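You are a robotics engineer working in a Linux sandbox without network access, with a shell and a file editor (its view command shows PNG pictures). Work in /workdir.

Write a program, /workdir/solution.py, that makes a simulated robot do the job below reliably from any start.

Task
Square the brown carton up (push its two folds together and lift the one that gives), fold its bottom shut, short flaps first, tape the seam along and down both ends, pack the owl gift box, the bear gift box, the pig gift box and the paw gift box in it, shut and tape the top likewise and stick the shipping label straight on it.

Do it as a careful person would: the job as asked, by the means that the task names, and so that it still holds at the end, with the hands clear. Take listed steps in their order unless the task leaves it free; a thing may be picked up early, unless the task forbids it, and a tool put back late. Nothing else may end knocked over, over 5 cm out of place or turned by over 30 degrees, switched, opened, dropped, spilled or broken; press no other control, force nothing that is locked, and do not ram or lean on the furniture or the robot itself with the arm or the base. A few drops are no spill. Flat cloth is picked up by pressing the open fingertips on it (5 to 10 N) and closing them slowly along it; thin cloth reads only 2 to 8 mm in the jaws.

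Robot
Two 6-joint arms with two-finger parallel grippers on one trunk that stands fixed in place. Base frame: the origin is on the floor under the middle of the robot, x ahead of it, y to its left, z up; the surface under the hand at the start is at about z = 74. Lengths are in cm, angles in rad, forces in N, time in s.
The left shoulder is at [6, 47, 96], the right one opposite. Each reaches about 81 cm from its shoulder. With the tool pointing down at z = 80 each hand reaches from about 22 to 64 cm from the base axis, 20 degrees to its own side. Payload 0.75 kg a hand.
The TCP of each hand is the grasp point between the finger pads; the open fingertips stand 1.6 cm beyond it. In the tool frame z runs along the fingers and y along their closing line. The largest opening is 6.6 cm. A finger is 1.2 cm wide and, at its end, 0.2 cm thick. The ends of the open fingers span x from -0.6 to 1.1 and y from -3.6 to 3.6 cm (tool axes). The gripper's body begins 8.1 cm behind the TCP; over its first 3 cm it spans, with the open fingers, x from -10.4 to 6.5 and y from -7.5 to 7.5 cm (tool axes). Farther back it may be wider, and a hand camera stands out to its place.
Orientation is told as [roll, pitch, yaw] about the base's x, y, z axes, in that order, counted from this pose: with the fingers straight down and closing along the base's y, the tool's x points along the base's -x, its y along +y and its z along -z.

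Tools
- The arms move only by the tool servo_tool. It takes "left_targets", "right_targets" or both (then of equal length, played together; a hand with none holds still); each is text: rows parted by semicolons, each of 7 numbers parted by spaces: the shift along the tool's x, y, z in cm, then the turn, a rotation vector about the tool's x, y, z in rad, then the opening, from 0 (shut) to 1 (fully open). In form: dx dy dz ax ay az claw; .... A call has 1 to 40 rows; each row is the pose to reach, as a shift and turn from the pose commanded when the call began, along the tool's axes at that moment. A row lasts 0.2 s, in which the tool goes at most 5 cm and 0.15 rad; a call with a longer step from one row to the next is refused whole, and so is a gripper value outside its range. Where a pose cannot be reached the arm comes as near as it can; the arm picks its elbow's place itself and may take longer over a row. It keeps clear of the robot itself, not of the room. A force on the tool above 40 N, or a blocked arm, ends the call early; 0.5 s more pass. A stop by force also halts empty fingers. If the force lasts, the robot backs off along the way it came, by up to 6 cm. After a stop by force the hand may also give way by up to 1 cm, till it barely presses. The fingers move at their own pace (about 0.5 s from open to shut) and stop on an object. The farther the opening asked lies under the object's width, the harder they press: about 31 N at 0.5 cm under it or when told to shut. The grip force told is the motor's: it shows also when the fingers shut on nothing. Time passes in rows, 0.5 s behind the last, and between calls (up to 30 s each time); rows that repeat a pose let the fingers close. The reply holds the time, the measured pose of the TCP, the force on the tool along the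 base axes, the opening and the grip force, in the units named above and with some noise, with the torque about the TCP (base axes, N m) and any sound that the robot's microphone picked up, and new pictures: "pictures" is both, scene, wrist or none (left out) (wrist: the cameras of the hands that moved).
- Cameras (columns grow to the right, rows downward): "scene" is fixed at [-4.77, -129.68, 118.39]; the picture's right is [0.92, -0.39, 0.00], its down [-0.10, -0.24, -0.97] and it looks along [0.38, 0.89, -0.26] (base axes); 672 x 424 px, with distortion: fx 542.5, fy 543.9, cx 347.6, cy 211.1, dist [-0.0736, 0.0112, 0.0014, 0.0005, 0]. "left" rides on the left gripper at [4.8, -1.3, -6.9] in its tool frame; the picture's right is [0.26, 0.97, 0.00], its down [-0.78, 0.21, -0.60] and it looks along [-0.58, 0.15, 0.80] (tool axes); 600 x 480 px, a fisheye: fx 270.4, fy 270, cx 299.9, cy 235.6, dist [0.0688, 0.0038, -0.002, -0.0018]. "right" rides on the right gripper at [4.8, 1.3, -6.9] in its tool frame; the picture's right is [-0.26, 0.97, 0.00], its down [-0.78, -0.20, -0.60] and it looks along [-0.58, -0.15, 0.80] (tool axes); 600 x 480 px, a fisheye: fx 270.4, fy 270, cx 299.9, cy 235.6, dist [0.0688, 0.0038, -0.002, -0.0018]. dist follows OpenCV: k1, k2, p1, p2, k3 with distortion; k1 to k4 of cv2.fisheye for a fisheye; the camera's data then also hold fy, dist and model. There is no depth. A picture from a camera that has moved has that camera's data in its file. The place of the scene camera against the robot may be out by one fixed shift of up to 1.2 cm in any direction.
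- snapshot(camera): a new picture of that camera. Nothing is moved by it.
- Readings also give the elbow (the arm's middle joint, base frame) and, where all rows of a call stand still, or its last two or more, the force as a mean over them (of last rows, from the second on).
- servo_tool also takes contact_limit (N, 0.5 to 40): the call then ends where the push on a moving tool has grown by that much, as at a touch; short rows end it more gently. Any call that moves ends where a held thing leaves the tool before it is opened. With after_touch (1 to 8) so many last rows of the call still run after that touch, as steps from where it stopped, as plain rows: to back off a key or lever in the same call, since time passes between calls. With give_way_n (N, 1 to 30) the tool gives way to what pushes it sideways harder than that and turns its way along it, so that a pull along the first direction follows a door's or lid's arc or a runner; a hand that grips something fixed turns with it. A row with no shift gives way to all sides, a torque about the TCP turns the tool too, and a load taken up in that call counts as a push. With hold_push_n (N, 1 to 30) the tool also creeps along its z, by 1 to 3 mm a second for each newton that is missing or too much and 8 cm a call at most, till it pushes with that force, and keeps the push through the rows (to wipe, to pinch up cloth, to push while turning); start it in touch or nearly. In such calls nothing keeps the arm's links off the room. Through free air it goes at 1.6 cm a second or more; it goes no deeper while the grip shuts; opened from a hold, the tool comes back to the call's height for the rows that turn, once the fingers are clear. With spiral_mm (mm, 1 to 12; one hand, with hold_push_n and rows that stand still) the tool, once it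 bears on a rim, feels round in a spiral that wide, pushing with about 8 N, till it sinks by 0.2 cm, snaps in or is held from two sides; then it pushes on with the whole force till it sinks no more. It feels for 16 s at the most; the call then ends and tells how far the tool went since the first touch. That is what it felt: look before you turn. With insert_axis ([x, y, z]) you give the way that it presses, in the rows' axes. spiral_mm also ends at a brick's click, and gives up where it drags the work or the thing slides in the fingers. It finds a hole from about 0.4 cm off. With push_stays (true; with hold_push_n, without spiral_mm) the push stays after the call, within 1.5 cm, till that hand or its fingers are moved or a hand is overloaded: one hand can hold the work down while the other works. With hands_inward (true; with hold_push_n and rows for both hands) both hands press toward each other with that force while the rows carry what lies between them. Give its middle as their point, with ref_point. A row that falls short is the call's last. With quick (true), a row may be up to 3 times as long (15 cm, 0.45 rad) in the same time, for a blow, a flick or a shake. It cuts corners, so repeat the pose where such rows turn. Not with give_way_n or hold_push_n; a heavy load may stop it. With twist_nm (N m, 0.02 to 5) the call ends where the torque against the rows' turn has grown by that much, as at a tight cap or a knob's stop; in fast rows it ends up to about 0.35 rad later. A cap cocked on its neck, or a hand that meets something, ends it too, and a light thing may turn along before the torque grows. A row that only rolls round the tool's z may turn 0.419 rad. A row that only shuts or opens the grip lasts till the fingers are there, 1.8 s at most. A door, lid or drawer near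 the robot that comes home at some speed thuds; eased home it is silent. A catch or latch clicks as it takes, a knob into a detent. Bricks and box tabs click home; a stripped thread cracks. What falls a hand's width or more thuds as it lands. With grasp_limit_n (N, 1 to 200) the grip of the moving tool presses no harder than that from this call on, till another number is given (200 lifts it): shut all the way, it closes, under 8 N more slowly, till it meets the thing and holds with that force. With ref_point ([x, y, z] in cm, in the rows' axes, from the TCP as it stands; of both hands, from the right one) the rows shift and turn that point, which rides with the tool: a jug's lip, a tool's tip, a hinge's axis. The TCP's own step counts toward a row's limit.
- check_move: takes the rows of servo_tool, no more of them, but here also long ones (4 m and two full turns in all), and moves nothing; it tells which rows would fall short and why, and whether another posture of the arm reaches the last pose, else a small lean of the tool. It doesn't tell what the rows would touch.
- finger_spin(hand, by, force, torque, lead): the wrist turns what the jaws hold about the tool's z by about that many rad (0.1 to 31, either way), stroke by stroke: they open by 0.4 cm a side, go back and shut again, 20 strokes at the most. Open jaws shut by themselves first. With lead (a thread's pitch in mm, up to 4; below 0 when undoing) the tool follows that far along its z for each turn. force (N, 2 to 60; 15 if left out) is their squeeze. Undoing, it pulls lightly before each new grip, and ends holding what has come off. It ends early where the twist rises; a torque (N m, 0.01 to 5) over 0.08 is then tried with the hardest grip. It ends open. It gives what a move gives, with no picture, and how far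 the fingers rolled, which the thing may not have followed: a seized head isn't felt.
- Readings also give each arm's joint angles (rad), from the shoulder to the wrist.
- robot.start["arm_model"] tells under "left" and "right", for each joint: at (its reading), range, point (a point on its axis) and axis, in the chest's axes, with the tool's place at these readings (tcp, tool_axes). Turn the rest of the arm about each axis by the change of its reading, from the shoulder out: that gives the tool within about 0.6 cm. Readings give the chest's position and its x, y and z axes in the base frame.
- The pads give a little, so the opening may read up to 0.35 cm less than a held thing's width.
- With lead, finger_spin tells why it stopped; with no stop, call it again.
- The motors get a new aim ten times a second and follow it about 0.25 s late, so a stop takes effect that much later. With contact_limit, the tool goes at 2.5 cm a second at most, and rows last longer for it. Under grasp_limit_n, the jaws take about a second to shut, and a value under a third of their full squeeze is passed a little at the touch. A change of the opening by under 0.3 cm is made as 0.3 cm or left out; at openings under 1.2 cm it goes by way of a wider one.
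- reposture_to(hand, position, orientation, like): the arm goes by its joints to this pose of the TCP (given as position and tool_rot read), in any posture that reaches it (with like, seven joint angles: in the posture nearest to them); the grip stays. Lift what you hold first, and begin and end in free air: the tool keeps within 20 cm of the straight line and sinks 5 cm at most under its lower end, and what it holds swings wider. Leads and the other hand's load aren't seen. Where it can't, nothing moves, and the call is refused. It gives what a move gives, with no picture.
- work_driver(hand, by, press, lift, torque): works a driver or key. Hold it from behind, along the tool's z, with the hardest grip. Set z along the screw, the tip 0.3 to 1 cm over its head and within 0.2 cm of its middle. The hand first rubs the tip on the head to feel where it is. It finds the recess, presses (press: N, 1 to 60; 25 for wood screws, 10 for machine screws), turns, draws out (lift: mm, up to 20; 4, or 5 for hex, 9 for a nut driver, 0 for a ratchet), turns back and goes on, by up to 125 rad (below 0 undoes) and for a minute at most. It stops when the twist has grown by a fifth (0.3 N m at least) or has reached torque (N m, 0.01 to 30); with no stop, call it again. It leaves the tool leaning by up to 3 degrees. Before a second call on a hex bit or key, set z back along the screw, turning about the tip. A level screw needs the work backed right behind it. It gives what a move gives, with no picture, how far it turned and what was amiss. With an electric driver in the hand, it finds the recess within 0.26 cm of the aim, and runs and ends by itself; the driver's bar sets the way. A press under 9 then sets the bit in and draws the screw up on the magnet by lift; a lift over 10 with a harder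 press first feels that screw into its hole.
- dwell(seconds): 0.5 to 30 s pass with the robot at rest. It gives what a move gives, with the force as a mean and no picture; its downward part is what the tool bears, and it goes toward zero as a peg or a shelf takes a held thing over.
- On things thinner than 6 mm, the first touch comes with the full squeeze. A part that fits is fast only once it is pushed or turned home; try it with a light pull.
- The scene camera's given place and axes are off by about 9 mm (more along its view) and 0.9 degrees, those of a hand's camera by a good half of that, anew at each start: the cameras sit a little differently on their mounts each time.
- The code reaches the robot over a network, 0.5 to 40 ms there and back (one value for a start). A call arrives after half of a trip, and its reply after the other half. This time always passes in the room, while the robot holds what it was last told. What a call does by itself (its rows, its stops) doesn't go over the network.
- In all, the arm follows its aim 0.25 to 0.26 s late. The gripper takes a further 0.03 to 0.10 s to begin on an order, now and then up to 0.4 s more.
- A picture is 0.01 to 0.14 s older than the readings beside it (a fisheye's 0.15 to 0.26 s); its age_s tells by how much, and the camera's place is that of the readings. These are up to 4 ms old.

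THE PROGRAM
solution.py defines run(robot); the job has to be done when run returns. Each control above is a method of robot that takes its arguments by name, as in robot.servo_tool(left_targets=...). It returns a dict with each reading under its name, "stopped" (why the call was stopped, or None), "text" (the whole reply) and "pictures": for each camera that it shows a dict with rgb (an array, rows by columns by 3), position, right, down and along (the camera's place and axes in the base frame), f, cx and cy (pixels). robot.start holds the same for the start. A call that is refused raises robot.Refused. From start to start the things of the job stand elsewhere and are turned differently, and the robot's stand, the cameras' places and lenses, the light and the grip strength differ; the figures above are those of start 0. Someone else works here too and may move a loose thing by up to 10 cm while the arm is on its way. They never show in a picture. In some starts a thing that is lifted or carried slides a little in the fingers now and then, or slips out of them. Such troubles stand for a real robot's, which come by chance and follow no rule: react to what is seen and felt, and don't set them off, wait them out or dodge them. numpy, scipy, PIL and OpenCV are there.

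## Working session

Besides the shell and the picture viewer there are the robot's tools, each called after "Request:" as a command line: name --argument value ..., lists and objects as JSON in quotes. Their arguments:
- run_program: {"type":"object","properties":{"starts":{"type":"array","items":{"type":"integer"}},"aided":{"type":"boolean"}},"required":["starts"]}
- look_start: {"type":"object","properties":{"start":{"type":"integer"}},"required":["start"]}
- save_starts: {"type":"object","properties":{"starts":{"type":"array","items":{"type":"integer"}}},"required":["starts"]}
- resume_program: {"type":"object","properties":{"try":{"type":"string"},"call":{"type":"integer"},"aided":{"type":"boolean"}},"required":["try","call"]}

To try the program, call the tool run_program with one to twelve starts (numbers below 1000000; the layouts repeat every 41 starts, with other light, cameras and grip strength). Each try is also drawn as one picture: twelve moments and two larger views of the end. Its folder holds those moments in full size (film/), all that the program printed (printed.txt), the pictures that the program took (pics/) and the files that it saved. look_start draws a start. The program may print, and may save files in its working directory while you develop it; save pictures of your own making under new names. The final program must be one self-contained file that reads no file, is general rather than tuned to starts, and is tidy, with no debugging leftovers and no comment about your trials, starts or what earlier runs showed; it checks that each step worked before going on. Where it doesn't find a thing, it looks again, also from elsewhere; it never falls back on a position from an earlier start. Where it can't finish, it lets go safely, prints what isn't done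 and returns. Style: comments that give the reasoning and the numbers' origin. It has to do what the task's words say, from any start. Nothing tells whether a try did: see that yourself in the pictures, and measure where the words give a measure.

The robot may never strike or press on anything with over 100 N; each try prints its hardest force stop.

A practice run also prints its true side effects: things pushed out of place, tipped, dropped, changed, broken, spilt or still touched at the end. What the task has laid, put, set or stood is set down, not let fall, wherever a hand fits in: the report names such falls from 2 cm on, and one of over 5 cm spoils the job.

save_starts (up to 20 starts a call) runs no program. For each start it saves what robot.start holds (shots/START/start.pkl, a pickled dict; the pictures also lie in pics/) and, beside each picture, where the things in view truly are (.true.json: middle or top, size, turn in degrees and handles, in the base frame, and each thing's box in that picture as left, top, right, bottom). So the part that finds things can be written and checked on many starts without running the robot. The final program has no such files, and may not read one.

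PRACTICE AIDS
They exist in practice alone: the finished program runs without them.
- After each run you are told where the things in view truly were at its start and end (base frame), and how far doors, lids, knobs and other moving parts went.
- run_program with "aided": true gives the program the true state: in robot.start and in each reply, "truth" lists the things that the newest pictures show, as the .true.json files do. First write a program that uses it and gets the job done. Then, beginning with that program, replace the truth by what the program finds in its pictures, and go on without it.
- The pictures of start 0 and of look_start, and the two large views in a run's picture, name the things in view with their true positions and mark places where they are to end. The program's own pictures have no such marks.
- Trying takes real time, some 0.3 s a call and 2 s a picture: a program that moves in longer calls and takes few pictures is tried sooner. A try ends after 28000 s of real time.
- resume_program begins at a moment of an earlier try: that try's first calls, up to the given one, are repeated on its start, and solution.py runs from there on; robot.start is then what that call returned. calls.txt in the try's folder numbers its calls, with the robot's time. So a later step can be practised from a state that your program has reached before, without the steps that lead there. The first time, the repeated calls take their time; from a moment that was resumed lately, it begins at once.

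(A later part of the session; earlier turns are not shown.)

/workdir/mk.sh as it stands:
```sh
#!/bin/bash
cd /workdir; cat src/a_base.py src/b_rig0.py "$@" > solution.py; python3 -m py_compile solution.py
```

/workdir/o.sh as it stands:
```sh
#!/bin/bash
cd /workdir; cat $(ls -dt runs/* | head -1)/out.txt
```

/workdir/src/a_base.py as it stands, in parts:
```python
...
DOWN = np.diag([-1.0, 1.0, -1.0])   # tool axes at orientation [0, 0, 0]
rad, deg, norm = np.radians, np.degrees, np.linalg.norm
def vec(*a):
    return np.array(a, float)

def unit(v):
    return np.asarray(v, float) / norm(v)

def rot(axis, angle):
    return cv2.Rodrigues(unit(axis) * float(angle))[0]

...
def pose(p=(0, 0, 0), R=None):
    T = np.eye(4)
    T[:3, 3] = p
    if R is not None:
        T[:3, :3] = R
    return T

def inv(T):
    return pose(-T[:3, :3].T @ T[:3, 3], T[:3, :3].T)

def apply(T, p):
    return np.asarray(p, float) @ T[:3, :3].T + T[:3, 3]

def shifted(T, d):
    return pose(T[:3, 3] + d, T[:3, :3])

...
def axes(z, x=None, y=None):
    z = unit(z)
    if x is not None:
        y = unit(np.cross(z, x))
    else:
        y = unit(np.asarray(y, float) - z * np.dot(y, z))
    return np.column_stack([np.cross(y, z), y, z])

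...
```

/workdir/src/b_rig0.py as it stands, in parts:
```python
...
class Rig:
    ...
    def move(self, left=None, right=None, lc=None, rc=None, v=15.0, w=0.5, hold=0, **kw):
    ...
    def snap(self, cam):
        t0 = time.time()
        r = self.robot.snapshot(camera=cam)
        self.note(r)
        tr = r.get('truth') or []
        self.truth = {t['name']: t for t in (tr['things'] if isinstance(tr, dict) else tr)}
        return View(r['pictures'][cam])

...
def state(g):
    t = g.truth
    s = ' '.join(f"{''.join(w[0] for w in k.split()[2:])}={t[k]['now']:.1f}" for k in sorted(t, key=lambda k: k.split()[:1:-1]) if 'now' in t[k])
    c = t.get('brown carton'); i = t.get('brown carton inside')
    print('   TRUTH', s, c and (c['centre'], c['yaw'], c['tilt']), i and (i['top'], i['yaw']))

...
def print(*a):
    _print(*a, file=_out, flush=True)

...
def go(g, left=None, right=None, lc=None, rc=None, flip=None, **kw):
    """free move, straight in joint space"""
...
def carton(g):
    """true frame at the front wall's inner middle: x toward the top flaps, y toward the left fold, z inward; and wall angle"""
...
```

Request:
resume_program --try "018_start16" --call 18 --aided true

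```text
start 16: the program crashed; ended at 73 s after 16 calls; force stops 0; side effects: none; picture: runs/019_start16/film.png
truly, at the start (base frame, cm): brown carton middle [40.6, -7.4, 74.2], turned -103.0 degrees; owl gift box middle [35.8, 28.1, 76.1], turned -113.0 degrees; brown carton inside top [36.3, -6.4, 82.3], turned -103.0 degrees; bear gift box middle [26.8, 28.5, 75.6], turned -78.0 degrees; pig gift box middle [41.0, 12.7, 75.7], turned -110.0 degrees; paw gift box middle [31.7, 13.2, 75.4], turned -90.0 degrees; shipping label middle [48.9, 24.8, 81.5], turned -59.0 degrees; label feeder middle [51.1, 26.2, 77.7], turned -59.0 degrees; brown carton left bottom flap middle [32.8, -2.5, 74.8], turned to 0.0 degrees (shut 90.0, open 0.0); brown carton front bottom flap middle [31.7, -5.4, 74.2], turned to 0.0 degrees (shut 90.0, open 0.0); brown carton back bottom flap middle [28.1, -20.9, 75.1], turned to 0.0 degrees (shut 90.0, open 0.0); brown carton left wall middle [41.3, -4.5, 74.8], turned to 2.0 degrees (shut 90.0, open 0.0); brown carton right bottom flap middle [27.8, -23.9, 74.5], turned to -0.0 degrees (shut 90.0, open 0.0); brown carton back wall middle [37.0, -23.0, 75.1], turned to 178.0 degrees (shut 90.0, open 0.0); brown carton right wall middle [36.3, -26.0, 74.5], turned to 2.0 degrees (shut 90.0, open 0.0); brown carton left top flap middle [49.8, -6.5, 74.8], turned to 0.0 degrees (shut 90.0, open 0.0)
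truly, at the end (base frame, cm): brown carton middle [46.6, -0.2, 74.2], turned -112.0 degrees; owl gift box middle [35.8, 28.1, 76.1], turned -113.0 degrees; brown carton inside top [42.5, 1.5, 82.3], turned -112.0 degrees; bear gift box middle [26.8, 28.5, 75.6], turned -78.0 degrees; pig gift box middle [42.9, 16.1, 75.7], turned -112.0 degrees; paw gift box middle [31.7, 13.2, 75.4], turned -90.0 degrees; shipping label middle [48.9, 24.8, 81.5], turned -59.0 degrees; brown carton back wall middle [41.9, -11.8, 84.5], turned to 141.7 degrees (shut 90.0, open 0.0); brown carton back top flap middle [50.3, -15.3, 84.5], turned to 0.0 degrees (shut 90.0, open 0.0); brown carton back bottom flap middle [33.4, -8.3, 84.5], turned to 0.0 degrees (shut 90.0, open 0.0); brown carton left wall middle [48.5, 4.3, 79.5], turned to 38.3 degrees (shut 90.0, open 0.0); brown carton right wall middle [40.0, -16.3, 79.2], turned to 38.3 degrees (shut 90.0, open 0.0); brown carton left top flap middle [56.6, 1.0, 79.5], turned to 0.0 degrees (shut 90.0, open 0.0); brown carton left bottom flap middle [40.4, 7.6, 79.5], turned to 0.0 degrees (shut 90.0, open 0.0); brown carton right top flap middle [48.1, -19.6, 79.2], turned to -0.0 degrees (shut 90.0, open 0.0); brown carton right bottom flap middle [31.9, -12.9, 79.2], turned to -0.0 degrees (shut 90.0, open 0.0)
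truly, parts that move: brown carton left bottom flap turns from 90 (shut) to 0 (open) degrees: 0 at the start, 0 to 0 on the way, 0 at the end; brown carton front bottom flap turns from 90 (shut) to 0 (open) degrees: 0 at the start, 0 to 0.4 on the way, 0.4 at the end; brown carton back bottom flap turns from 90 (shut) to 0 (open) degrees: 0 at the start, 0 to 0 on the way, 0 at the end; brown carton left wall turns from 90 (shut) to 0 (open) degrees: 2 at the start, 2 to 132.6 on the way, 38.3 at the end; brown carton right bottom flap turns from 90 (shut) to 0 (open) degrees: -0 at the start, -0 to -0 on the way, -0 at the end; brown carton back wall turns from 90 (shut) to 0 (open) degrees: 178 at the start, 47.4 to 178 on the way, 141.7 at the end; brown carton right wall turns from 90 (shut) to 0 (open) degrees: 2 at the start, 2 to 132.6 on the way, 38.3 at the end; brown carton left top flap turns from 90 (shut) to 0 (open) degrees: 0 at the start, 0 to 0 on the way, 0 at the end
Traceback (most recent call last):
  File "solution.py", line 309, in run
    main(rig)
    ~~~~^^^^^
  File "solution.py", line 383, in main
    g.move(right=[R(a, 15.5) for a in np.linspace(100, top, 6)], v=6, pictures='scene'); state(g)
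    ~~~~~~^^^^^^^^^^^^^^^^^^^^^^^^^^^^^^^^^^^^^^^^^^^^^^^^^^^^^^^^^^^^^^^^^^^^^^^^^^^^^
  File "solution.py", line 295, in move
    return self.play(tracks, **kw)
           ~~~~~~~~~^^^^^^^^^^^^^^
  File "solution.py", line 249, in play
    lag = np.clip(lag + (q1 - q) / 0.004, -1, 1)
                         ~~~^~~
TypeError: unsupported operand type(s) for -: 'NoneType' and 'float'
```

```bash
cd /workdir && ./o.sh && python3 dev.py scene 4 360
```

```text
restored /workdir/runs/018_start16/cmds.pkl 6
#1 t=38 l p=35.3 24.8 98.0 e=-0.2 0.2 0.6 er=1 F=2 -1 -0 w=0.0
#3 t=40 r p=37.5 -22.5 94.0 e=-0.2 -0.2 0.2 er=1 F=-2 -2 -1 w=0.0
#4 t=42 r p=38.0 -21.2 90.7 e=-0.1 -0.2 0.4 er=1 F=-1 -1 4 w=0.0
#5 t=46 r p=40.6 -13.3 91.6 e=-0.2 -0.2 0.2 er=1 F=-2 -1 -0 w=0.0
   TRUTH bbf=0.0 lbf=0.0 rbf=-0.0 btf=0.0 ltf=0.0 rtf=-0.0 bw=117.3 lw=62.7 rw=62.7 ([43.1, -7.6, 74.2], -110.0, 0) ([39.0, -6.1, 82.3], -110.0)
#6 t=50 r p=38.8 -19.3 96.0 e=-0.0 -0.4 0.1 er=1 F=3 2 0 w=0.0
   TRUTH bbf=0.0 rbf=-0.0 btf=0.0 ltf=0.0 rtf=-0.0 bw=117.3 lw=62.7 rw=62.7 ([43.1, -7.6, 74.2], -110.0, 0) ([39.0, -6.1, 82.3], -110.0)
#8 t=51 r p=37.8 -22.2 93.2 e=-0.0 -0.3 0.2 er=1 F=3 2 -1 w=0.0
#9 t=53 r p=38.3 -20.4 90.1 e=-0.1 -0.1 0.4 er=1 F=-2 -1 3 w=0.0
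#10 t=56 r p=41.5 -11.5 91.6 e=-0.3 -0.3 0.3 er=0 F=-3 -2 -0 w=0.0
   TRUTH bbf=0.0 fbf=0.4 lbf=0.0 rbf=-0.0 btf=0.0 ltf=0.0 rtf=-0.0 bw=121.7 lw=58.3 rw=58.3 ([44.0, -6.3, 74.2], -111.0, 0) None
#11 t=59 r p=45.0 -2.8 86.8 e=-0.1 -0.3 0.4 er=0 F=-3 -4 1 w=0.0
   TRUTH bbf=0.0 fbf=0.4 lbf=0.0 rbf=-0.0 btf=0.0 ftf=0.0 ltf=0.0 bw=140.1 lw=39.9 rw=39.9 ([46.4, -0.7, 74.2], -113.0, 0) None
#12 t=65 r p=39.4 -17.5 96.0 e=-0.2 -0.4 0.1 er=1 F=3 2 -1 w=0.0
   TRUTH bbf=0.0 lbf=0.0 rbf=-0.0 btf=0.0 ltf=0.0 rtf=-0.0 bw=140.1 lw=39.9 rw=39.9 ([46.4, -0.7, 74.2], -113.0, 0) None
#14 t=66 r p=38.2 -20.5 88.6 e=-0.1 -0.3 0.3 er=1 F=-0 0 1 w=0.0
#15 t=68 r p=39.4 -17.6 86.3 e=-0.1 -0.1 0.4 er=1 F=-2 -2 2 w=0.0
#16 t=73 r p=44.7 -4.6 91.5 e=-0.2 -0.3 0.2 er=1 F=-3 -4 -1 w=0.0
   TRUTH bbf=0.0 lbf=0.0 rbf=-0.0 btf=0.0 ftf=0.0 ltf=0.0 rtf=-0.0 bw=141.7 lw=38.3 rw=38.3 ([46.6, -0.2, 74.2], -112.0, 0) None
```

View /workdir/tmp/a.png

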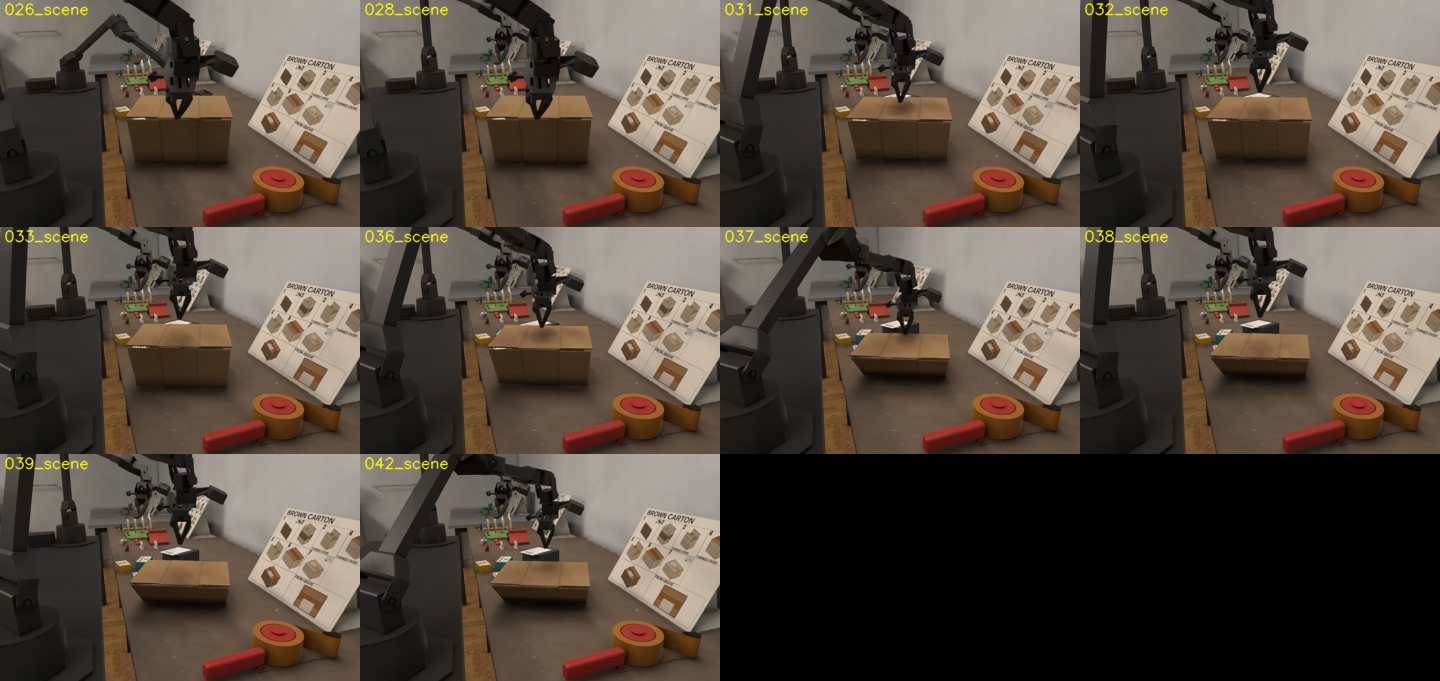

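```bash
cd /workdir && cat > exp/e14.py <<'E'
def main(g):
    g.move(left=[shifted(g.cmd['left'], [0, 2, 12]), shifted(g.cmd['left'], [-10, 24, 22])])
    g.snap('scene'); C, th = carton(g)
    G = lambda x: C @ pose([x, -16 * np.cos(rad(th)), 16 * np.sin(rad(th)) + 0.18], axes(X, x=-Y))
    go(g, right=shifted(G(-17), Z * 8), rc=0.4)
    g.move(right=G(-16.5), v=8, pictures='both')
    g.move(right=G(-5.4), v=5, pictures='both')
    g.move(rc=0, hold=4, pictures='both'); state(g)
    g.move(right=shifted(G(-5.4), Z * 12), v=8, pictures='scene'); state(g)
    B = G(-5.4); R1 = rot(C[:3, 1], rad(90)) @ B[:3, :3]
    yaw = np.arctan2(C[1, 0], C[0, 0])
    R2 = rot(Z, -yaw - rad(90)) @ R1
    g.move(right=[pose([40, -22, 104], R1), pose([36, -24, 102], R2)], pictures='scene'); state(g)
    g.move(right=pose([36, -24, 92.3], R2), v=5, pictures='both'); state(g)
    g.move(rc=0.4, hold=3); g.move(right=pose([36, -24, 106], R2), v=10, pictures='both'); state(g)
E
./mk.sh exp/e14.py; python3 dry.py 18 7 -v
```

```text
#1 rows=14 {} ('l', [0.22, -0.04, 2.03, 0.66, 1.23, -0.26])
#3 rows=26 {} ('r', [1.59, 0.6, 1.72, -1.33, 1.82, 0.8])
#4 rows=6 {'right stand': (-2.38, 5)} ('r', [1.58, 0.79, 1.71, -1.29, 1.76, 0.97])
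#5 rows=12 {'right stand': (-1.89, 0)} ('r', [1.32, 0.72, 1.82, -1.51, 1.6, 1.01])
#6 rows=5 {} ('r', [1.32, 0.72, 1.82, -1.51, 1.6, 1.01])
#7 rows=8 {} ('r', [1.32, 0.43, 1.82, -1.52, 1.63, 0.71])
#8 rows=29 {} ('r', [0.67, 0.06, 1.64, -0.02, 1.43, 0.67])
#9 rows=10 {} ('r', [0.67, 0.17, 1.86, -0.02, 1.12, 0.67])
#10 rows=4 {} ('r', [0.67, 0.17, 1.86, -0.02, 1.12, 0.67])
#11 rows=7 {} ('r', [0.67, 0.05, 1.5, -0.02, 1.57, 0.66])
dry end 11 calls 71 s
```

```bash
cd /workdir && python3 - <<'E'
s=open('exp/e14.py').read()
s=s.replace("G = lambda x: C @ pose([x, -16 * np.cos(rad(th)), 16 * np.sin(rad(th)) + 0.18], axes(X, x=-Y))","G = lambda x, p=0: C @ pose([x, -16 * np.cos(rad(th)), 16 * np.sin(rad(th)) + 0.18], rot(Y, rad(p)) @ axes(X, x=-Y))")
s=s.replace("G(-17), Z * 8), rc=0.4","G(-17, 20), Z * 8), rc=0.7").replace("G(-16.5)","G(-16.5, 20)").replace("right=G(-5.4), v=5","right=[G(-13, 18), G(-8, 5), G(-5.4)], v=5")
open('exp/e14.py','w').write(s)
E
./mk.sh exp/e14.py; python3 dry.py 18 7
```

```text
#4 rows=6 {'right stand': (1.07, 5)} ('r', [1.55, 0.61, 1.77, -1.12, 1.51, 0.86])
#5 rows=12 {'right stand': (0.33, 4)} ('r', [1.32, 0.75, 1.82, -1.51, 1.61, 1.01])
dry end 11 calls 71 s
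```

Request:
resume_program --try "018_start16" --call 18 --aided true

```text
start 16: the program ran to its end; ended at 65 s after 11 calls; force stops 0; side effects: none; picture: runs/020_start16/film.png
truly, at the start (base frame, cm): brown carton middle [40.6, -7.4, 74.2], turned -103.0 degrees; owl gift box middle [35.8, 28.1, 76.1], turned -113.0 degrees; brown carton inside top [36.3, -6.4, 82.3], turned -103.0 degrees; bear gift box middle [26.8, 28.5, 75.6], turned -78.0 degrees; pig gift box middle [41.0, 12.7, 75.7], turned -110.0 degrees; paw gift box middle [31.7, 13.2, 75.4], turned -90.0 degrees; shipping label middle [48.9, 24.8, 81.5], turned -59.0 degrees; label feeder middle [51.1, 26.2, 77.7], turned -59.0 degrees; brown carton left bottom flap middle [32.8, -2.5, 74.8], turned to 0.0 degrees (shut 90.0, open 0.0); brown carton front bottom flap middle [31.7, -5.4, 74.2], turned to 0.0 degrees (shut 90.0, open 0.0); brown carton back bottom flap middle [28.1, -20.9, 75.1], turned to 0.0 degrees (shut 90.0, open 0.0); brown carton left wall middle [41.3, -4.5, 74.8], turned to 2.0 degrees (shut 90.0, open 0.0); brown carton right bottom flap middle [27.8, -23.9, 74.5], turned to -0.0 degrees (shut 90.0, open 0.0); brown carton back wall middle [37.0, -23.0, 75.1], turned to 178.0 degrees (shut 90.0, open 0.0); brown carton right wall middle [36.3, -26.0, 74.5], turned to 2.0 degrees (shut 90.0, open 0.0); brown carton left top flap middle [49.8, -6.5, 74.8], turned to 0.0 degrees (shut 90.0, open 0.0)
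truly, at the end (base frame, cm): brown carton middle [40.8, -8.5, 87.1], turned -177.0 degrees; owl gift box middle [35.8, 28.1, 76.1], turned -113.0 degrees; brown carton inside top [41.3, -16.6, 91.6], turned -177.0 degrees; bear gift box middle [26.8, 28.5, 75.6], turned -78.0 degrees; pig gift box middle [41.6, 13.6, 75.7], turned -102.0 degrees; shipping label middle [48.9, 24.8, 81.5], turned -59.0 degrees; brown carton back bottom flap middle [36.6, -24.2, 96.3], turned to 1.3 degrees (shut 90.0, open 0.0); brown carton right bottom flap middle [27.5, -17.0, 95.9], turned to -0.0 degrees (shut 90.0, open 0.0); brown carton back wall middle [36.6, -24.3, 87.1], turned to 108.9 degrees (shut 90.0, open 0.0); brown carton left bottom flap middle [49.8, -15.8, 95.9], turned to 0.0 degrees (shut 90.0, open 0.0); brown carton front bottom flap middle [40.8, -8.5, 96.3], turned to 0.4 degrees (shut 90.0, open 0.0); brown carton right wall middle [27.5, -17.0, 87.1], turned to 71.1 degrees (shut 90.0, open 0.0); brown carton left wall middle [49.8, -15.8, 87.1], turned to 71.1 degrees (shut 90.0, open 0.0); label feeder middle [51.1, 26.2, 77.7], turned -59.0 degrees; brown carton back top flap middle [36.6, -24.3, 78.0], turned to -0.8 degrees (shut 90.0, open 0.0); brown carton right top flap middle [27.5, -17.0, 78.4], turned to -0.0 degrees (shut 90.0, open 0.0)
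truly, parts that move: brown carton left bottom flap turns from 90 (shut) to 0 (open) degrees: 0 at the start, 0 to 0 on the way, 0 at the end; brown carton front bottom flap turns from 90 (shut) to 0 (open) degrees: 0 at the start, 0 to 0.4 on the way, 0.4 at the end; brown carton back bottom flap turns from 90 (shut) to 0 (open) degrees: 0 at the start, 0 to 2 on the way, 1.3 at the end; brown carton left wall turns from 90 (shut) to 0 (open) degrees: 2 at the start, 2 to 71.8 on the way, 71.1 at the end; brown carton right bottom flap turns from 90 (shut) to 0 (open) degrees: -0 at the start, -0 to -0 on the way, -0 at the end; brown carton back wall turns from 90 (shut) to 0 (open) degrees: 178 at the start, 108.2 to 178 on the way, 108.9 at the end; brown carton right wall turns from 90 (shut) to 0 (open) degrees: 2 at the start, 2 to 71.8 on the way, 71.1 at the end; brown carton left top flap turns from 90 (shut) to 0 (open) degrees: 0 at the start, 0 to 0 on the way, 0 at the end
```

```bash
cd /workdir && ./o.sh && python3 dev.py all 4 360 '3:'
```

```text
restored /workdir/runs/018_start16/cmds.pkl 6
#1 t=39 l p=35.3 28.9 98.0 e=-0.2 0.2 0.6 er=1 F=2 -1 -0 w=0.0
#3 t=44 r p=23.8 -10.1 97.7 e=-0.2 -0.3 0.3 er=0 F=-1 -3 1 w=4.65
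#4 t=46 r p=24.6 -10.3 89.9 e=0.1 -0.4 0.5 er=0 F=-1 0 0 w=4.65
#5 t=48 r p=35.0 -13.7 89.8 e=0.0 -0.2 0.3 er=0 F=0 -0 1 w=4.65
#6 t=50 r p=35.1 -13.8 89.7 e=0.1 -0.3 0.3 er=0 F=0 1 0 w=0.29
   TRUTH bbf=0.5 fbf=0.4 lbf=0.0 rbf=-0.0 btf=0.0 ftf=0.1 ltf=0.0 rtf=-0.0 bw=108.5 lw=71.5 rw=71.5 ([42.9, -10.3, 74.8], -108.0, 1) None
#7 t=52 r p=35.1 -13.8 101.5 e=0.1 -0.3 0.1 er=1 F=1 1 -4 w=0.29
   TRUTH bbf=0.5 fbf=0.4 lbf=0.0 rbf=-0.0 btf=0.0 ftf=0.1 ltf=0.0 rtf=-0.0 bw=108.2 lw=71.8 rw=71.8 ([42.8, -10.8, 86.6], -109.0, 2) None
#8 t=59 r p=36.0 -24.2 102.1 e=-0.0 -0.2 0.1 er=0 F=3 2 -1 w=0.29
   TRUTH bbf=0.0 fbf=0.4 lbf=0.0 rbf=-0.0 btf=0.0 ftf=0.1 ltf=0.0 rtf=-0.0 bw=108.2 lw=71.8 rw=71.8 ([40.8, -9.0, 95.1], -177.0, 87) None
#9 t=61 r p=36.0 -23.8 93.3 e=-0.0 0.2 1.0 er=1 F=-4 -1 18 w=0.29
   TRUTH bbf=1.3 fbf=0.4 lbf=0.0 rbf=-0.0 btf=-2.3 ftf=3.1 ltf=0.0 rtf=-0.0 bw=108.9 lw=71.1 rw=71.1 ([40.8, -8.3, 87.1], -177.0, 90) None
#10 t=63 r p=35.9 -23.8 93.0 e=-0.1 0.2 0.7 er=1 F=-2 -0 14 w=2.59
#11 t=65 r p=35.9 -24.1 106.2 e=-0.1 -0.1 0.2 er=1 F=1 0 -1 w=2.59
   TRUTH bbf=1.3 fbf=0.4 lbf=0.0 rbf=-0.0 btf=-0.8 rtf=-0.0 bw=108.9 lw=71.1 rw=71.1 ([40.8, -8.5, 87.1], -177.0, 90) ([41.3, -16.6, 91.6], -177.0)
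```

View /workdir/tmp/a.png

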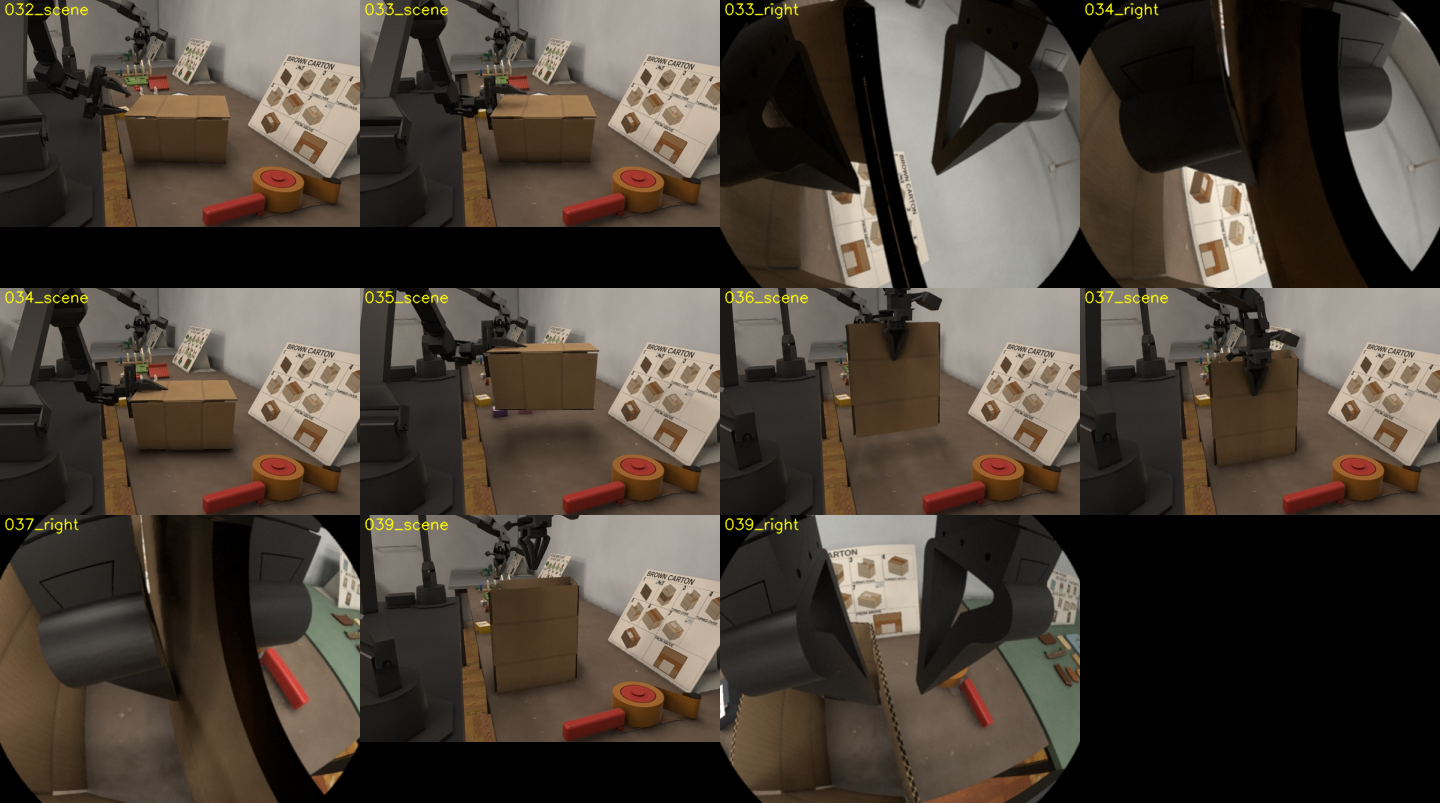

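```bash
cd /workdir && cat >> src/b_rig0.py <<'E'

def hinge(g, name, end='bottom'):
    """true frame of a flap of the upright carton: origin mid hinge, x inward, z up"""
    t = g.truth
    f = t[f'brown carton {name} {end} flap']
    y = unit(f['axis']); x = np.cross(y, Z)
    return pose(f['pivot'], axes(Z, x=x))
E
cat > exp/e15.py <<'E'
def main(g):
    g.snap('scene')
    H = hinge(g, 'right'); print(H)
    R0 = rot(X, rad(15)) @ rot(Z, rad(90)) @ DOWN
    P = lambda x, z, y=1: H @ pose(vec(x, y, z) - 1.6 * R0[:, 2], R0)
    go(g, right=P(-2, 12), rc=0)
    g.move(right=[P(-1.8, 7.5), P(1.5, 5.5), P(3.5, 4.2)], v=5, pictures='scene'); state(g)
    g.move(right=P(0, 9), v=8, pictures='scene'); state(g)
    g.move(right=[P(0, 6.5), P(3.5, 4.2), P(5, 0.4)], v=6, pictures='scene'); state(g)
    g.move(right=P(2, 8), v=8, pictures='scene'); state(g)
    g.move(right=[P(3, 4.2), P(5, 0.4), P(4.5, -3.4)], v=6, pictures='scene'); state(g)
    g.move(right=P(4, 8), v=8, pictures='scene'); state(g)
    g.move(right=[P(3, 4.2), P(5, 0.4), P(4.5, -3.4)], v=6, hold=40, pictures='scene'); state(g)
    g.move(right=P(4, 8), v=8, pictures='scene'); state(g)
E
./mk.sh exp/e15.py; python3 dry.py 20 11 -v
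```

```text
#2 rows=13 {} ('r', [0.96, -0.13, 1.78, 0.1, 1.25, -0.36])
#3 rows=12 {} ('r', [0.8, 0.01, 1.9, 0.15, 1.02, -0.55])
#4 rows=4 {} ('r', [0.9, -0.1, 1.83, 0.11, 1.17, -0.42])
#5 rows=11 {} ('r', [0.76, 0.08, 1.96, 0.18, 0.91, -0.62])
#6 rows=6 {} ('r', [0.84, -0.06, 1.83, 0.13, 1.15, -0.48])
#7 rows=12 {} ('r', [0.78, 0.13, 2.03, 0.19, 0.78, -0.63])
#8 rows=8 {} ('r', [0.79, -0.04, 1.79, 0.14, 1.16, -0.54])
#9 rows=40 {} ('r', [0.78, 0.13, 2.03, 0.19, 0.78, -0.63])
#10 rows=12 {} ('r', [0.78, 0.13, 2.03, 0.19, 0.78, -0.63])
#11 rows=8 {} ('r', [0.79, -0.04, 1.79, 0.14, 1.16, -0.54])
dry end 11 calls 95 s
```

Request:
resume_program --try "020_start16" --call 29 --aided true

```text
start 16: the program ran to its end; ended at 87 s after 10 calls; force stops 1, the hardest at 41 N; side effects: none; picture: runs/021_start16/film.png
truly, at the start (base frame, cm): brown carton middle [40.6, -7.4, 74.2], turned -103.0 degrees; owl gift box middle [35.8, 28.1, 76.1], turned -113.0 degrees; brown carton inside top [36.3, -6.4, 82.3], turned -103.0 degrees; bear gift box middle [26.8, 28.5, 75.6], turned -78.0 degrees; pig gift box middle [41.0, 12.7, 75.7], turned -110.0 degrees; paw gift box middle [31.7, 13.2, 75.4], turned -90.0 degrees; shipping label middle [48.9, 24.8, 81.5], turned -59.0 degrees; label feeder middle [51.1, 26.2, 77.7], turned -59.0 degrees; brown carton left bottom flap middle [32.8, -2.5, 74.8], turned to 0.0 degrees (shut 90.0, open 0.0); brown carton front bottom flap middle [31.7, -5.4, 74.2], turned to 0.0 degrees (shut 90.0, open 0.0); brown carton back bottom flap middle [28.1, -20.9, 75.1], turned to 0.0 degrees (shut 90.0, open 0.0); brown carton left wall middle [41.3, -4.5, 74.8], turned to 2.0 degrees (shut 90.0, open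 0.0); brown carton right bottom flap middle [27.8, -23.9, 74.5], turned to -0.0 degrees (shut 90.0, open 0.0); brown carton back wall middle [37.0, -23.0, 75.1], turned to 178.0 degrees (shut 90.0, open 0.0); brown carton right wall middle [36.3, -26.0, 74.5], turned to 2.0 degrees (shut 90.0, open 0.0); brown carton left top flap middle [49.8, -6.5, 74.8], turned to 0.0 degrees (shut 90.0, open 0.0)
truly, at the end (base frame, cm): brown carton middle [48.3, -8.9, 87.1], turned -170.0 degrees; owl gift box middle [35.8, 28.1, 76.1], turned -113.0 degrees; brown carton inside top [49.7, -17.0, 91.6], turned -170.0 degrees; bear gift box middle [26.8, 28.5, 75.6], turned -78.0 degrees; pig gift box middle [41.6, 13.6, 75.7], turned -102.0 degrees; paw gift box middle [31.7, 13.2, 75.4], turned -90.0 degrees; shipping label middle [48.9, 24.8, 81.5], turned -59.0 degrees; brown carton right bottom flap middle [35.8, -18.8, 95.9], turned to -0.4 degrees (shut 90.0, open 0.0); brown carton right wall middle [35.9, -18.8, 87.1], turned to 69.9 degrees (shut 90.0, open 0.0); brown carton back bottom flap middle [45.5, -25.1, 96.3], turned to -1.2 degrees (shut 90.0, open 0.0); brown carton front bottom flap middle [48.3, -8.9, 96.3], turned to 0.4 degrees (shut 90.0, open 0.0); brown carton back wall middle [45.5, -25.0, 87.1], turned to 110.1 degrees (shut 90.0, open 0.0); brown carton right top flap middle [35.9, -18.8, 78.4], turned to -0.0 degrees (shut 90.0, open 0.0); label feeder middle [51.1, 26.2, 77.7], turned -59.0 degrees; brown carton left bottom flap middle [57.9, -15.1, 95.9], turned to -0.0 degrees (shut 90.0, open 0.0); brown carton back top flap middle [45.5, -25.1, 78.0], turned to -1.5 degrees (shut 90.0, open 0.0)
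truly, parts that move: brown carton left bottom flap turns from 90 (shut) to 0 (open) degrees: 0 at the start, 0 to 0 on the way, -0 at the end; brown carton front bottom flap turns from 90 (shut) to 0 (open) degrees: 0 at the start, 0 to 0.4 on the way, 0.4 at the end; brown carton back bottom flap turns from 90 (shut) to 0 (open) degrees: 0 at the start, -1.2 to 2 on the way, -1.2 at the end; brown carton left wall turns from 90 (shut) to 0 (open) degrees: 2 at the start, 2 to 71.8 on the way, 69.9 at the end; brown carton right bottom flap turns from 90 (shut) to 0 (open) degrees: -0 at the start, -2.1 to 5.9 on the way, -0.4 at the end; brown carton back wall turns from 90 (shut) to 0 (open) degrees: 178 at the start, 108.2 to 178 on the way, 110.1 at the end; brown carton right wall turns from 90 (shut) to 0 (open) degrees: 2 at the start, 2 to 71.8 on the way, 69.9 at the end; brown carton left top flap turns from 90 (shut) to 0 (open) degrees: 0 at the start, 0 to 0 on the way, 0 at the end
```

```bash
cd /workdir && ./o.sh && python3 dev.py scene 4 360 '2:'
```

```text
restored /workdir/runs/020_start16/cmds.pkl 11
[[  0.96265094   0.27074558   0.          27.5       ]
 [ -0.27074558   0.96265094   0.         -17.        ]
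 [  0.          -0.           1.          91.8       ]
 [  0.           0.           0.           1.        ]]
#2 t=68 r p=25.5 -16.3 105.8 e=-0.2 -0.4 0.5 er=1 F=1 1 2 w=0.0
#3 t=71 r p=30.9 -17.8 97.6 e=-0.1 -0.4 0.1 er=1 F=-1 -2 -0 w=0.0
   TRUTH bbf=-1.2 fbf=0.4 lbf=0.0 rbf=3.4 btf=-0.7 ftf=1.4 rtf=-0.0 bw=108.8 lw=71.2 rw=71.2 ([44.7, -9.1, 87.1], -170.0, 90) None
#4 t=72 r p=27.6 -16.8 102.7 e=-0.0 -0.3 0.3 er=0 F=0 0 -1 w=0.0
   TRUTH bbf=-1.2 fbf=0.4 lbf=0.0 rbf=2.3 btf=-0.7 ftf=1.3 rtf=-0.0 bw=108.8 rw=71.2 ([44.7, -9.1, 87.1], -170.0, 90) None
#5 t=75 r p=32.3 -17.9 94.0 e=-0.2 -0.1 0.3 er=1 F=-0 1 1 w=0.0
   TRUTH bbf=-1.2 fbf=0.4 lbf=0.0 rbf=3.0 btf=-0.7 ftf=1.3 rtf=-0.0 bw=109.2 lw=70.8 rw=70.8 ([46.5, -9.4, 87.1], -168.0, 90) None
#6 t=77 r p=29.4 -17.3 101.7 e=-0.2 -0.4 0.3 er=0 F=1 1 -1 w=0.0
   TRUTH bbf=-1.2 fbf=0.4 lbf=0.0 rbf=2.3 btf=-0.7 ftf=1.3 rtf=-0.0 bw=109.2 rw=70.8 ([46.5, -9.4, 87.1], -168.0, 90) None
#7 t=80 r p=32.8 -16.6 93.2 e=0.8 1.0 3.3 er=6 F=-2 -2 40 w=0.0
   TRUTH bbf=-1.2 fbf=0.4 lbf=0.0 rbf=5.9 btf=-9.3 ftf=9.9 rtf=-0.0 bw=109.5 lw=70.5 rw=70.5 ([46.3, -8.2, 87.1], -168.0, 90) None
#8 t=82 r p=31.3 -17.9 101.6 e=-0.2 -0.3 0.2 er=0 F=1 0 -2 w=0.0
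   TRUTH bbf=-1.2 fbf=0.4 lbf=0.0 rbf=0.4 btf=-0.6 rtf=-0.0 bw=109.4 lw=70.6 rw=70.6 ([46.6, -9.4, 87.1], -168.0, 90) None
#9 t=85 r p=32.7 -16.6 93.4 e=0.0 0.0 0.0 er=0 F=-0 1 4 w=0.0
   STOPPED stopped in row 14 (right hand): the force on the tool passed its limit at 41 N (the readings are from after the stop); the commanded pose is now the measured one
   TRUTH bbf=-1.2 fbf=0.4 lbf=0.0 rbf=-2.1 btf=-2.1 ftf=1.4 rtf=-0.0 bw=110.1 lw=69.9 rw=69.9 ([48.2, -8.8, 87.2], -170.0, 90) None
#10 t=87 r p=31.5 -17.5 101.3 e=0.0 -0.0 -0.0 er=0 F=1 1 -2 w=0.0
   TRUTH bbf=-1.2 fbf=0.4 lbf=-0.0 rbf=-0.4 btf=-1.5 ftf=1.1 rtf=-0.0 bw=110.1 rw=69.9 ([48.3, -8.9, 87.1], -170.0, 90) None
```

View /workdir/tmp/a.png

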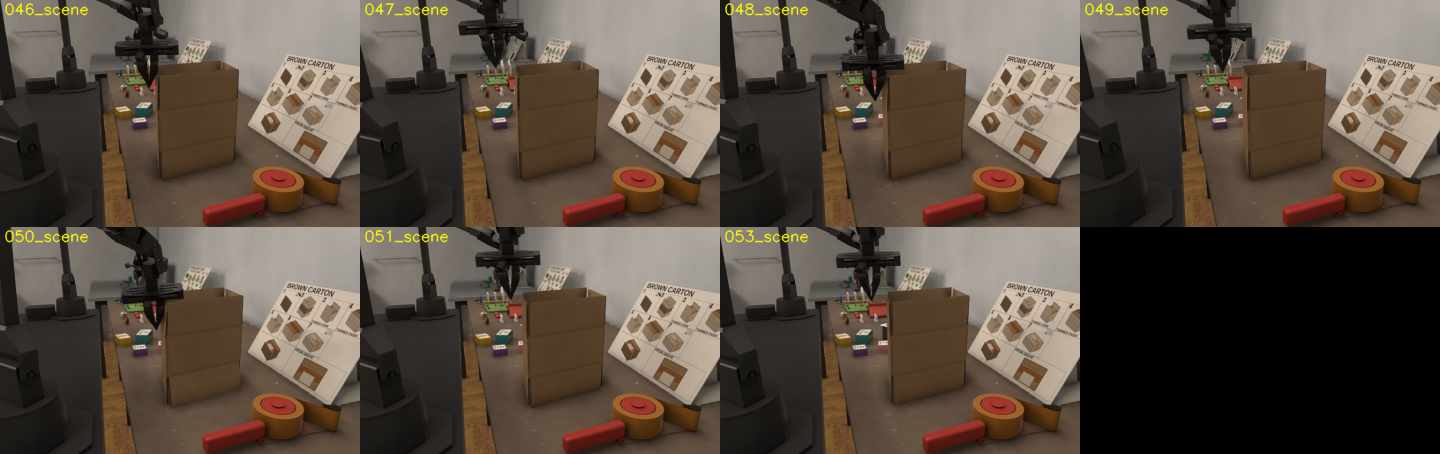

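```bash
cd /workdir && cat > exp/e16.py <<'E'
def main(g):
    C = g.mem['C']; ey = C[:3, 1]
    T = g.now['right']
    g.move(left=[shifted(g.cmd['left'], 4 * ey + 4 * Z), shifted(g.cmd['left'], 10 * ey + 10 * Z), shifted(g.cmd['left'], [-10, 24, 22])], v=10, pictures='scene'); state(g)
    C, th = carton(g)
    y0 = (inv(C) @ g.now['right'])[1, 3] + 16 * np.cos(rad(th))
    R = lambda a, r: pose(apply(C, [0, y0 - r * np.cos(rad(a)), 1.9 + r * np.sin(rad(a))]), T[:3, :3])
    g.move(right=[R(a, 15.7) for a in np.linspace(th, 158, 5)], v=5, pictures='scene'); state(g)
    for a in (135, 115, 95):
        g.move(right=R(a, 16.5), v=5, pictures='scene'); state(g)
    g.move(right=R(90, 20), v=5, hold=4, pictures='scene'); state(g)
E
./mk.sh exp/e16.py; python3 dry.py 18 4
```

```text
dry end 6 calls 44 s
```

Request:
resume_program --try "018_start16" --call 16 --aided true

```text
start 16: the program ran to its end; ended at 45 s after 6 calls; force stops 0; side effects: none; picture: runs/022_start16/film.png
truly, at the start (base frame, cm): brown carton middle [40.6, -7.4, 74.2], turned -103.0 degrees; owl gift box middle [35.8, 28.1, 76.1], turned -113.0 degrees; brown carton inside top [36.3, -6.4, 82.3], turned -103.0 degrees; bear gift box middle [26.8, 28.5, 75.6], turned -78.0 degrees; pig gift box middle [41.0, 12.7, 75.7], turned -110.0 degrees; paw gift box middle [31.7, 13.2, 75.4], turned -90.0 degrees; shipping label middle [48.9, 24.8, 81.5], turned -59.0 degrees; label feeder middle [51.1, 26.2, 77.7], turned -59.0 degrees; brown carton left bottom flap middle [32.8, -2.5, 74.8], turned to 0.0 degrees (shut 90.0, open 0.0); brown carton front bottom flap middle [31.7, -5.4, 74.2], turned to 0.0 degrees (shut 90.0, open 0.0); brown carton back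 bottom flap middle [28.1, -20.9, 75.1], turned to 0.0 degrees (shut 90.0, open 0.0); brown carton left wall middle [41.3, -4.5, 74.8], turned to 2.0 degrees (shut 90.0, open 0.0); brown carton right bottom flap middle [27.8, -23.9, 74.5], turned to -0.0 degrees (shut 90.0, open 0.0); brown carton back wall middle [37.0, -23.0, 75.1], turned to 178.0 degrees (shut 90.0, open 0.0); brown carton right wall middle [36.3, -26.0, 74.5], turned to 2.0 degrees (shut 90.0, open 0.0); brown carton left top flap middle [49.8, -6.5, 74.8], turned to 0.0 degrees (shut 90.0, open 0.0)
truly, at the end (base frame, cm): brown carton middle [41.3, -10.4, 74.2], turned -104.0 degrees; owl gift box middle [35.8, 28.1, 76.1], turned -113.0 degrees; bear gift box middle [26.8, 28.5, 75.6], turned -78.0 degrees; pig gift box middle [41.6, 13.6, 75.7], turned -102.0 degrees; shipping label middle [48.0, 25.6, 81.5], turned -65.0 degrees; brown carton back wall middle [41.1, -11.3, 90.5], turned to 93.3 degrees (shut 90.0, open 0.0); brown carton back top flap middle [50.0, -13.6, 90.5], turned to 0.1 degrees (shut 90.0, open 0.0); brown carton right wall middle [38.5, -21.7, 82.3], turned to 86.7 degrees (shut 90.0, open 0.0); brown carton back bottom flap middle [32.2, -9.1, 90.5], turned to 0.1 degrees (shut 90.0, open 0.0); brown carton right top flap middle [46.9, -23.9, 82.3], turned to 0.0 degrees (shut 90.0, open 0.0); brown carton right bottom flap middle [30.0, -19.6, 82.3], turned to 0.0 degrees (shut 90.0, open 0.0); brown carton left wall middle [44.0, 0.0, 82.4], turned to 86.7 degrees (shut 90.0, open 0.0); label feeder middle [50.3, 26.7, 77.7], turned -65.0 degrees; brown carton front top flap middle [50.2, -12.7, 74.2], turned to 0.5 degrees (shut 90.0, open 0.0); brown carton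 front bottom flap middle [32.5, -8.2, 74.2], turned to 0.1 degrees (shut 90.0, open 0.0); brown carton left top flap middle [52.4, -2.2, 82.4], turned to -0.1 degrees (shut 90.0, open 0.0)
truly, parts that move: brown carton left bottom flap turns from 90 (shut) to 0 (open) degrees: 0 at the start, -0.1 to 0 on the way, -0.1 at the end; brown carton front bottom flap turns from 90 (shut) to 0 (open) degrees: 0 at the start, 0 to 0.3 on the way, 0.1 at the end; brown carton back bottom flap turns from 90 (shut) to 0 (open) degrees: 0 at the start, 0 to 0.1 on the way, 0.1 at the end; brown carton left wall turns from 90 (shut) to 0 (open) degrees: 2 at the start, 2 to 135 on the way, 86.7 at the end; brown carton right bottom flap turns from 90 (shut) to 0 (open) degrees: -0 at the start, -0 to -0 on the way, 0 at the end; brown carton back wall turns from 90 (shut) to 0 (open) degrees: 178 at the start, 45 to 178 on the way, 93.3 at the end; brown carton right wall turns from 90 (shut) to 0 (open) degrees: 2 at the start, 2 to 135 on the way, 86.7 at the end; brown carton left top flap turns from 90 (shut) to 0 (open) degrees: 0 at the start, -0.1 to 0 on the way, -0.1 at the end
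```

```bash
cd /workdir && ./o.sh
```

```text
restored /workdir/runs/018_start16/cmds.pkl 4
#1 t=34 l p=35.2 28.9 97.9 e=-0.3 0.2 0.5 er=1 F=2 -1 -1 w=0.0
   TRUTH bbf=0.1 fbf=0.1 lbf=-0.1 rbf=-0.0 btf=0.1 ftf=0.0 rtf=-0.0 bw=61.4 lw=118.6 rw=118.6 ([41.7, -8.3, 74.2], -103.0, 0) ([37.3, -7.4, 82.3], -103.0)
#2 t=38 r p=44.1 -4.8 87.5 e=1.6 0.1 5.0 er=5 F=-10 -15 33 w=0.0
   TRUTH bbf=0.1 fbf=0.1 lbf=-0.1 rbf=-0.0 btf=0.1 ftf=0.0 rtf=-0.0 bw=45.0 lw=135.0 rw=135.0 ([44.7, -5.0, 74.2], -101.0, 0) ([40.3, -4.1, 82.3], -101.0)
#3 t=40 r p=41.6 -8.1 88.0 e=-0.2 -0.3 -0.1 er=1 F=3 4 -0 w=0.0
   TRUTH bbf=0.1 fbf=0.1 lbf=-0.1 rbf=-0.0 btf=0.1 ftf=0.3 rtf=-0.0 bw=47.2 lw=132.8 rw=132.8 ([42.1, -7.9, 74.2], -103.0, 0) ([37.8, -6.9, 82.4], -103.0)
#4 t=41 r p=40.6 -12.8 91.3 e=-0.1 -0.3 -0.1 er=1 F=2 3 -0 w=0.0
   TRUTH bbf=0.1 fbf=0.1 rbf=0.0 btf=0.1 ftf=0.5 ltf=-0.1 rtf=0.0 bw=67.2 lw=112.8 rw=112.8 ([41.3, -10.4, 74.2], -104.0, 0) ([37.0, -9.3, 82.3], -104.0)
#5 t=43 r p=39.5 -18.2 92.8 e=-0.1 -0.3 0.2 er=1 F=3 2 0 w=0.0
   TRUTH bbf=0.1 fbf=0.1 lbf=-0.1 rbf=0.0 btf=0.1 ftf=0.5 ltf=-0.1 rtf=0.0 bw=92.2 lw=87.8 rw=87.8 ([41.3, -10.4, 74.2], -104.0, 0) ([37.0, -9.3, 82.3], -104.0)
#6 t=45 r p=39.2 -19.6 96.3 e=-0.1 -0.2 0.1 er=1 F=1 0 -2 w=0.0
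   TRUTH bbf=0.1 fbf=0.1 rbf=0.0 btf=0.1 ftf=0.5 ltf=-0.1 rtf=0.0 bw=93.3 lw=86.7 rw=86.7 ([41.3, -10.4, 74.2], -104.0, 0) ([37.0, -9.3, 82.3], -104.0)
```

```bash
cd /workdir
cat > exp/e17.py <<'E'
def main(g):
    g.snap('scene'); C, th = carton(g)
    G = lambda x, p=0: C @ pose([x, -16 * np.cos(rad(th)), 16 * np.sin(rad(th)) + 0.18], rot(Y, rad(p)) @ axes(X, x=-Y))
    go(g, right=shifted(G(-17, 20), Z * 8), rc=0.7)
    g.move(right=G(-16.5, 20), v=8)
    g.move(right=[G(-13, 18), G(-8, 5), G(-6.1)], v=5)
    g.move(rc=0, hold=4)
    g.move(right=shifted(G(-6.1), Z * 12), v=8)
    B = G(-6.1); R1 = rot(C[:3, 1], rad(90)) @ B[:3, :3]
    yaw = np.arctan2(C[1, 0], C[0, 0])
    R2 = rot(Z, -yaw - rad(90)) @ R1
    g.move(right=[pose([40, -22, 104], R1), pose([37, -24, 102], R2)], pictures='scene'); state(g)
    g.move(right=pose([37, -24, 93.0], R2), v=5)
    g.move(rc=0.4, hold=3); g.move(right=pose([37, -24, 108], R2), v=10, pictures='scene'); state(g)
    F = hinge(g, 'front')
    L = lambda z: F @ pose([0.5, 0, z], axes([1, 0.3, -0.1], y=Y))
    go(g, left=L(12), lc=0)
    g.move(left=L(6), contact_limit=6); g.move(left=shifted(g.cmd['left'], -0.8 * Z), v=3, pictures='scene'); state(g)
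    H = hinge(g, 'right')
    R0 = rot(X, -rad(12)) @ rot(Z, -rad(90)) @ DOWN
    P = lambda x, z, y=-1.5: H @ pose(vec(x, y, z) - 1.6 * R0[:, 2], R0)
    go(g, right=P(-2, 12), rc=0)
    g.move(right=[P(-1.8, 7), P(1.5, 6), P(3.5, 4.4)], v=5, pictures='scene'); state(g)
    if g.truth['brown carton right bottom flap']['now'] < 25: return
    g.move(right=P(0, 9), v=8, pictures='scene'); state(g)
    g.move(right=[P(-1.5, 7), P(3.5, 4.2), P(5, 0.4)], v=6, pictures='scene'); state(g)
    g.move(right=[P(3.5, 3.5), P(0, 8)], v=8, pictures='scene'); state(g)
    g.move(right=[P(3, 4.2), P(5, 0.4), P(4.5, -2.4)], v=6, pictures='scene'); state(g)
    g.move(right=[P(4, 2), P(1, 8)], v=8, pictures='scene'); state(g)
    g.move(right=[P(3, 4.2), P(5, 0.4), P(4.5, -2.4)], v=6, hold=25, pictures='scene'); state(g)
    g.move(right=[P(4, 2), P(1, 8)], v=8, pictures='scene'); state(g)
E
./mk.sh exp/e17.py; python3 dry.py 22 6 2>&1 | tail -8
```

```text
Traceback (most recent call last):
  File "/workdir/dry.py", line 68, in <module>
    try: run(f)
         ~~~^^^
  File "<string>", line 309, in run
  File "<string>", line 397, in main
  File "<string>", line 357, in go
AssertionError: ('no ik', 'left', array([ 1.3801516 ,  1.2595823 ,  0.69995097, -1.53898276,  1.39478986,  1.92088054]))
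```

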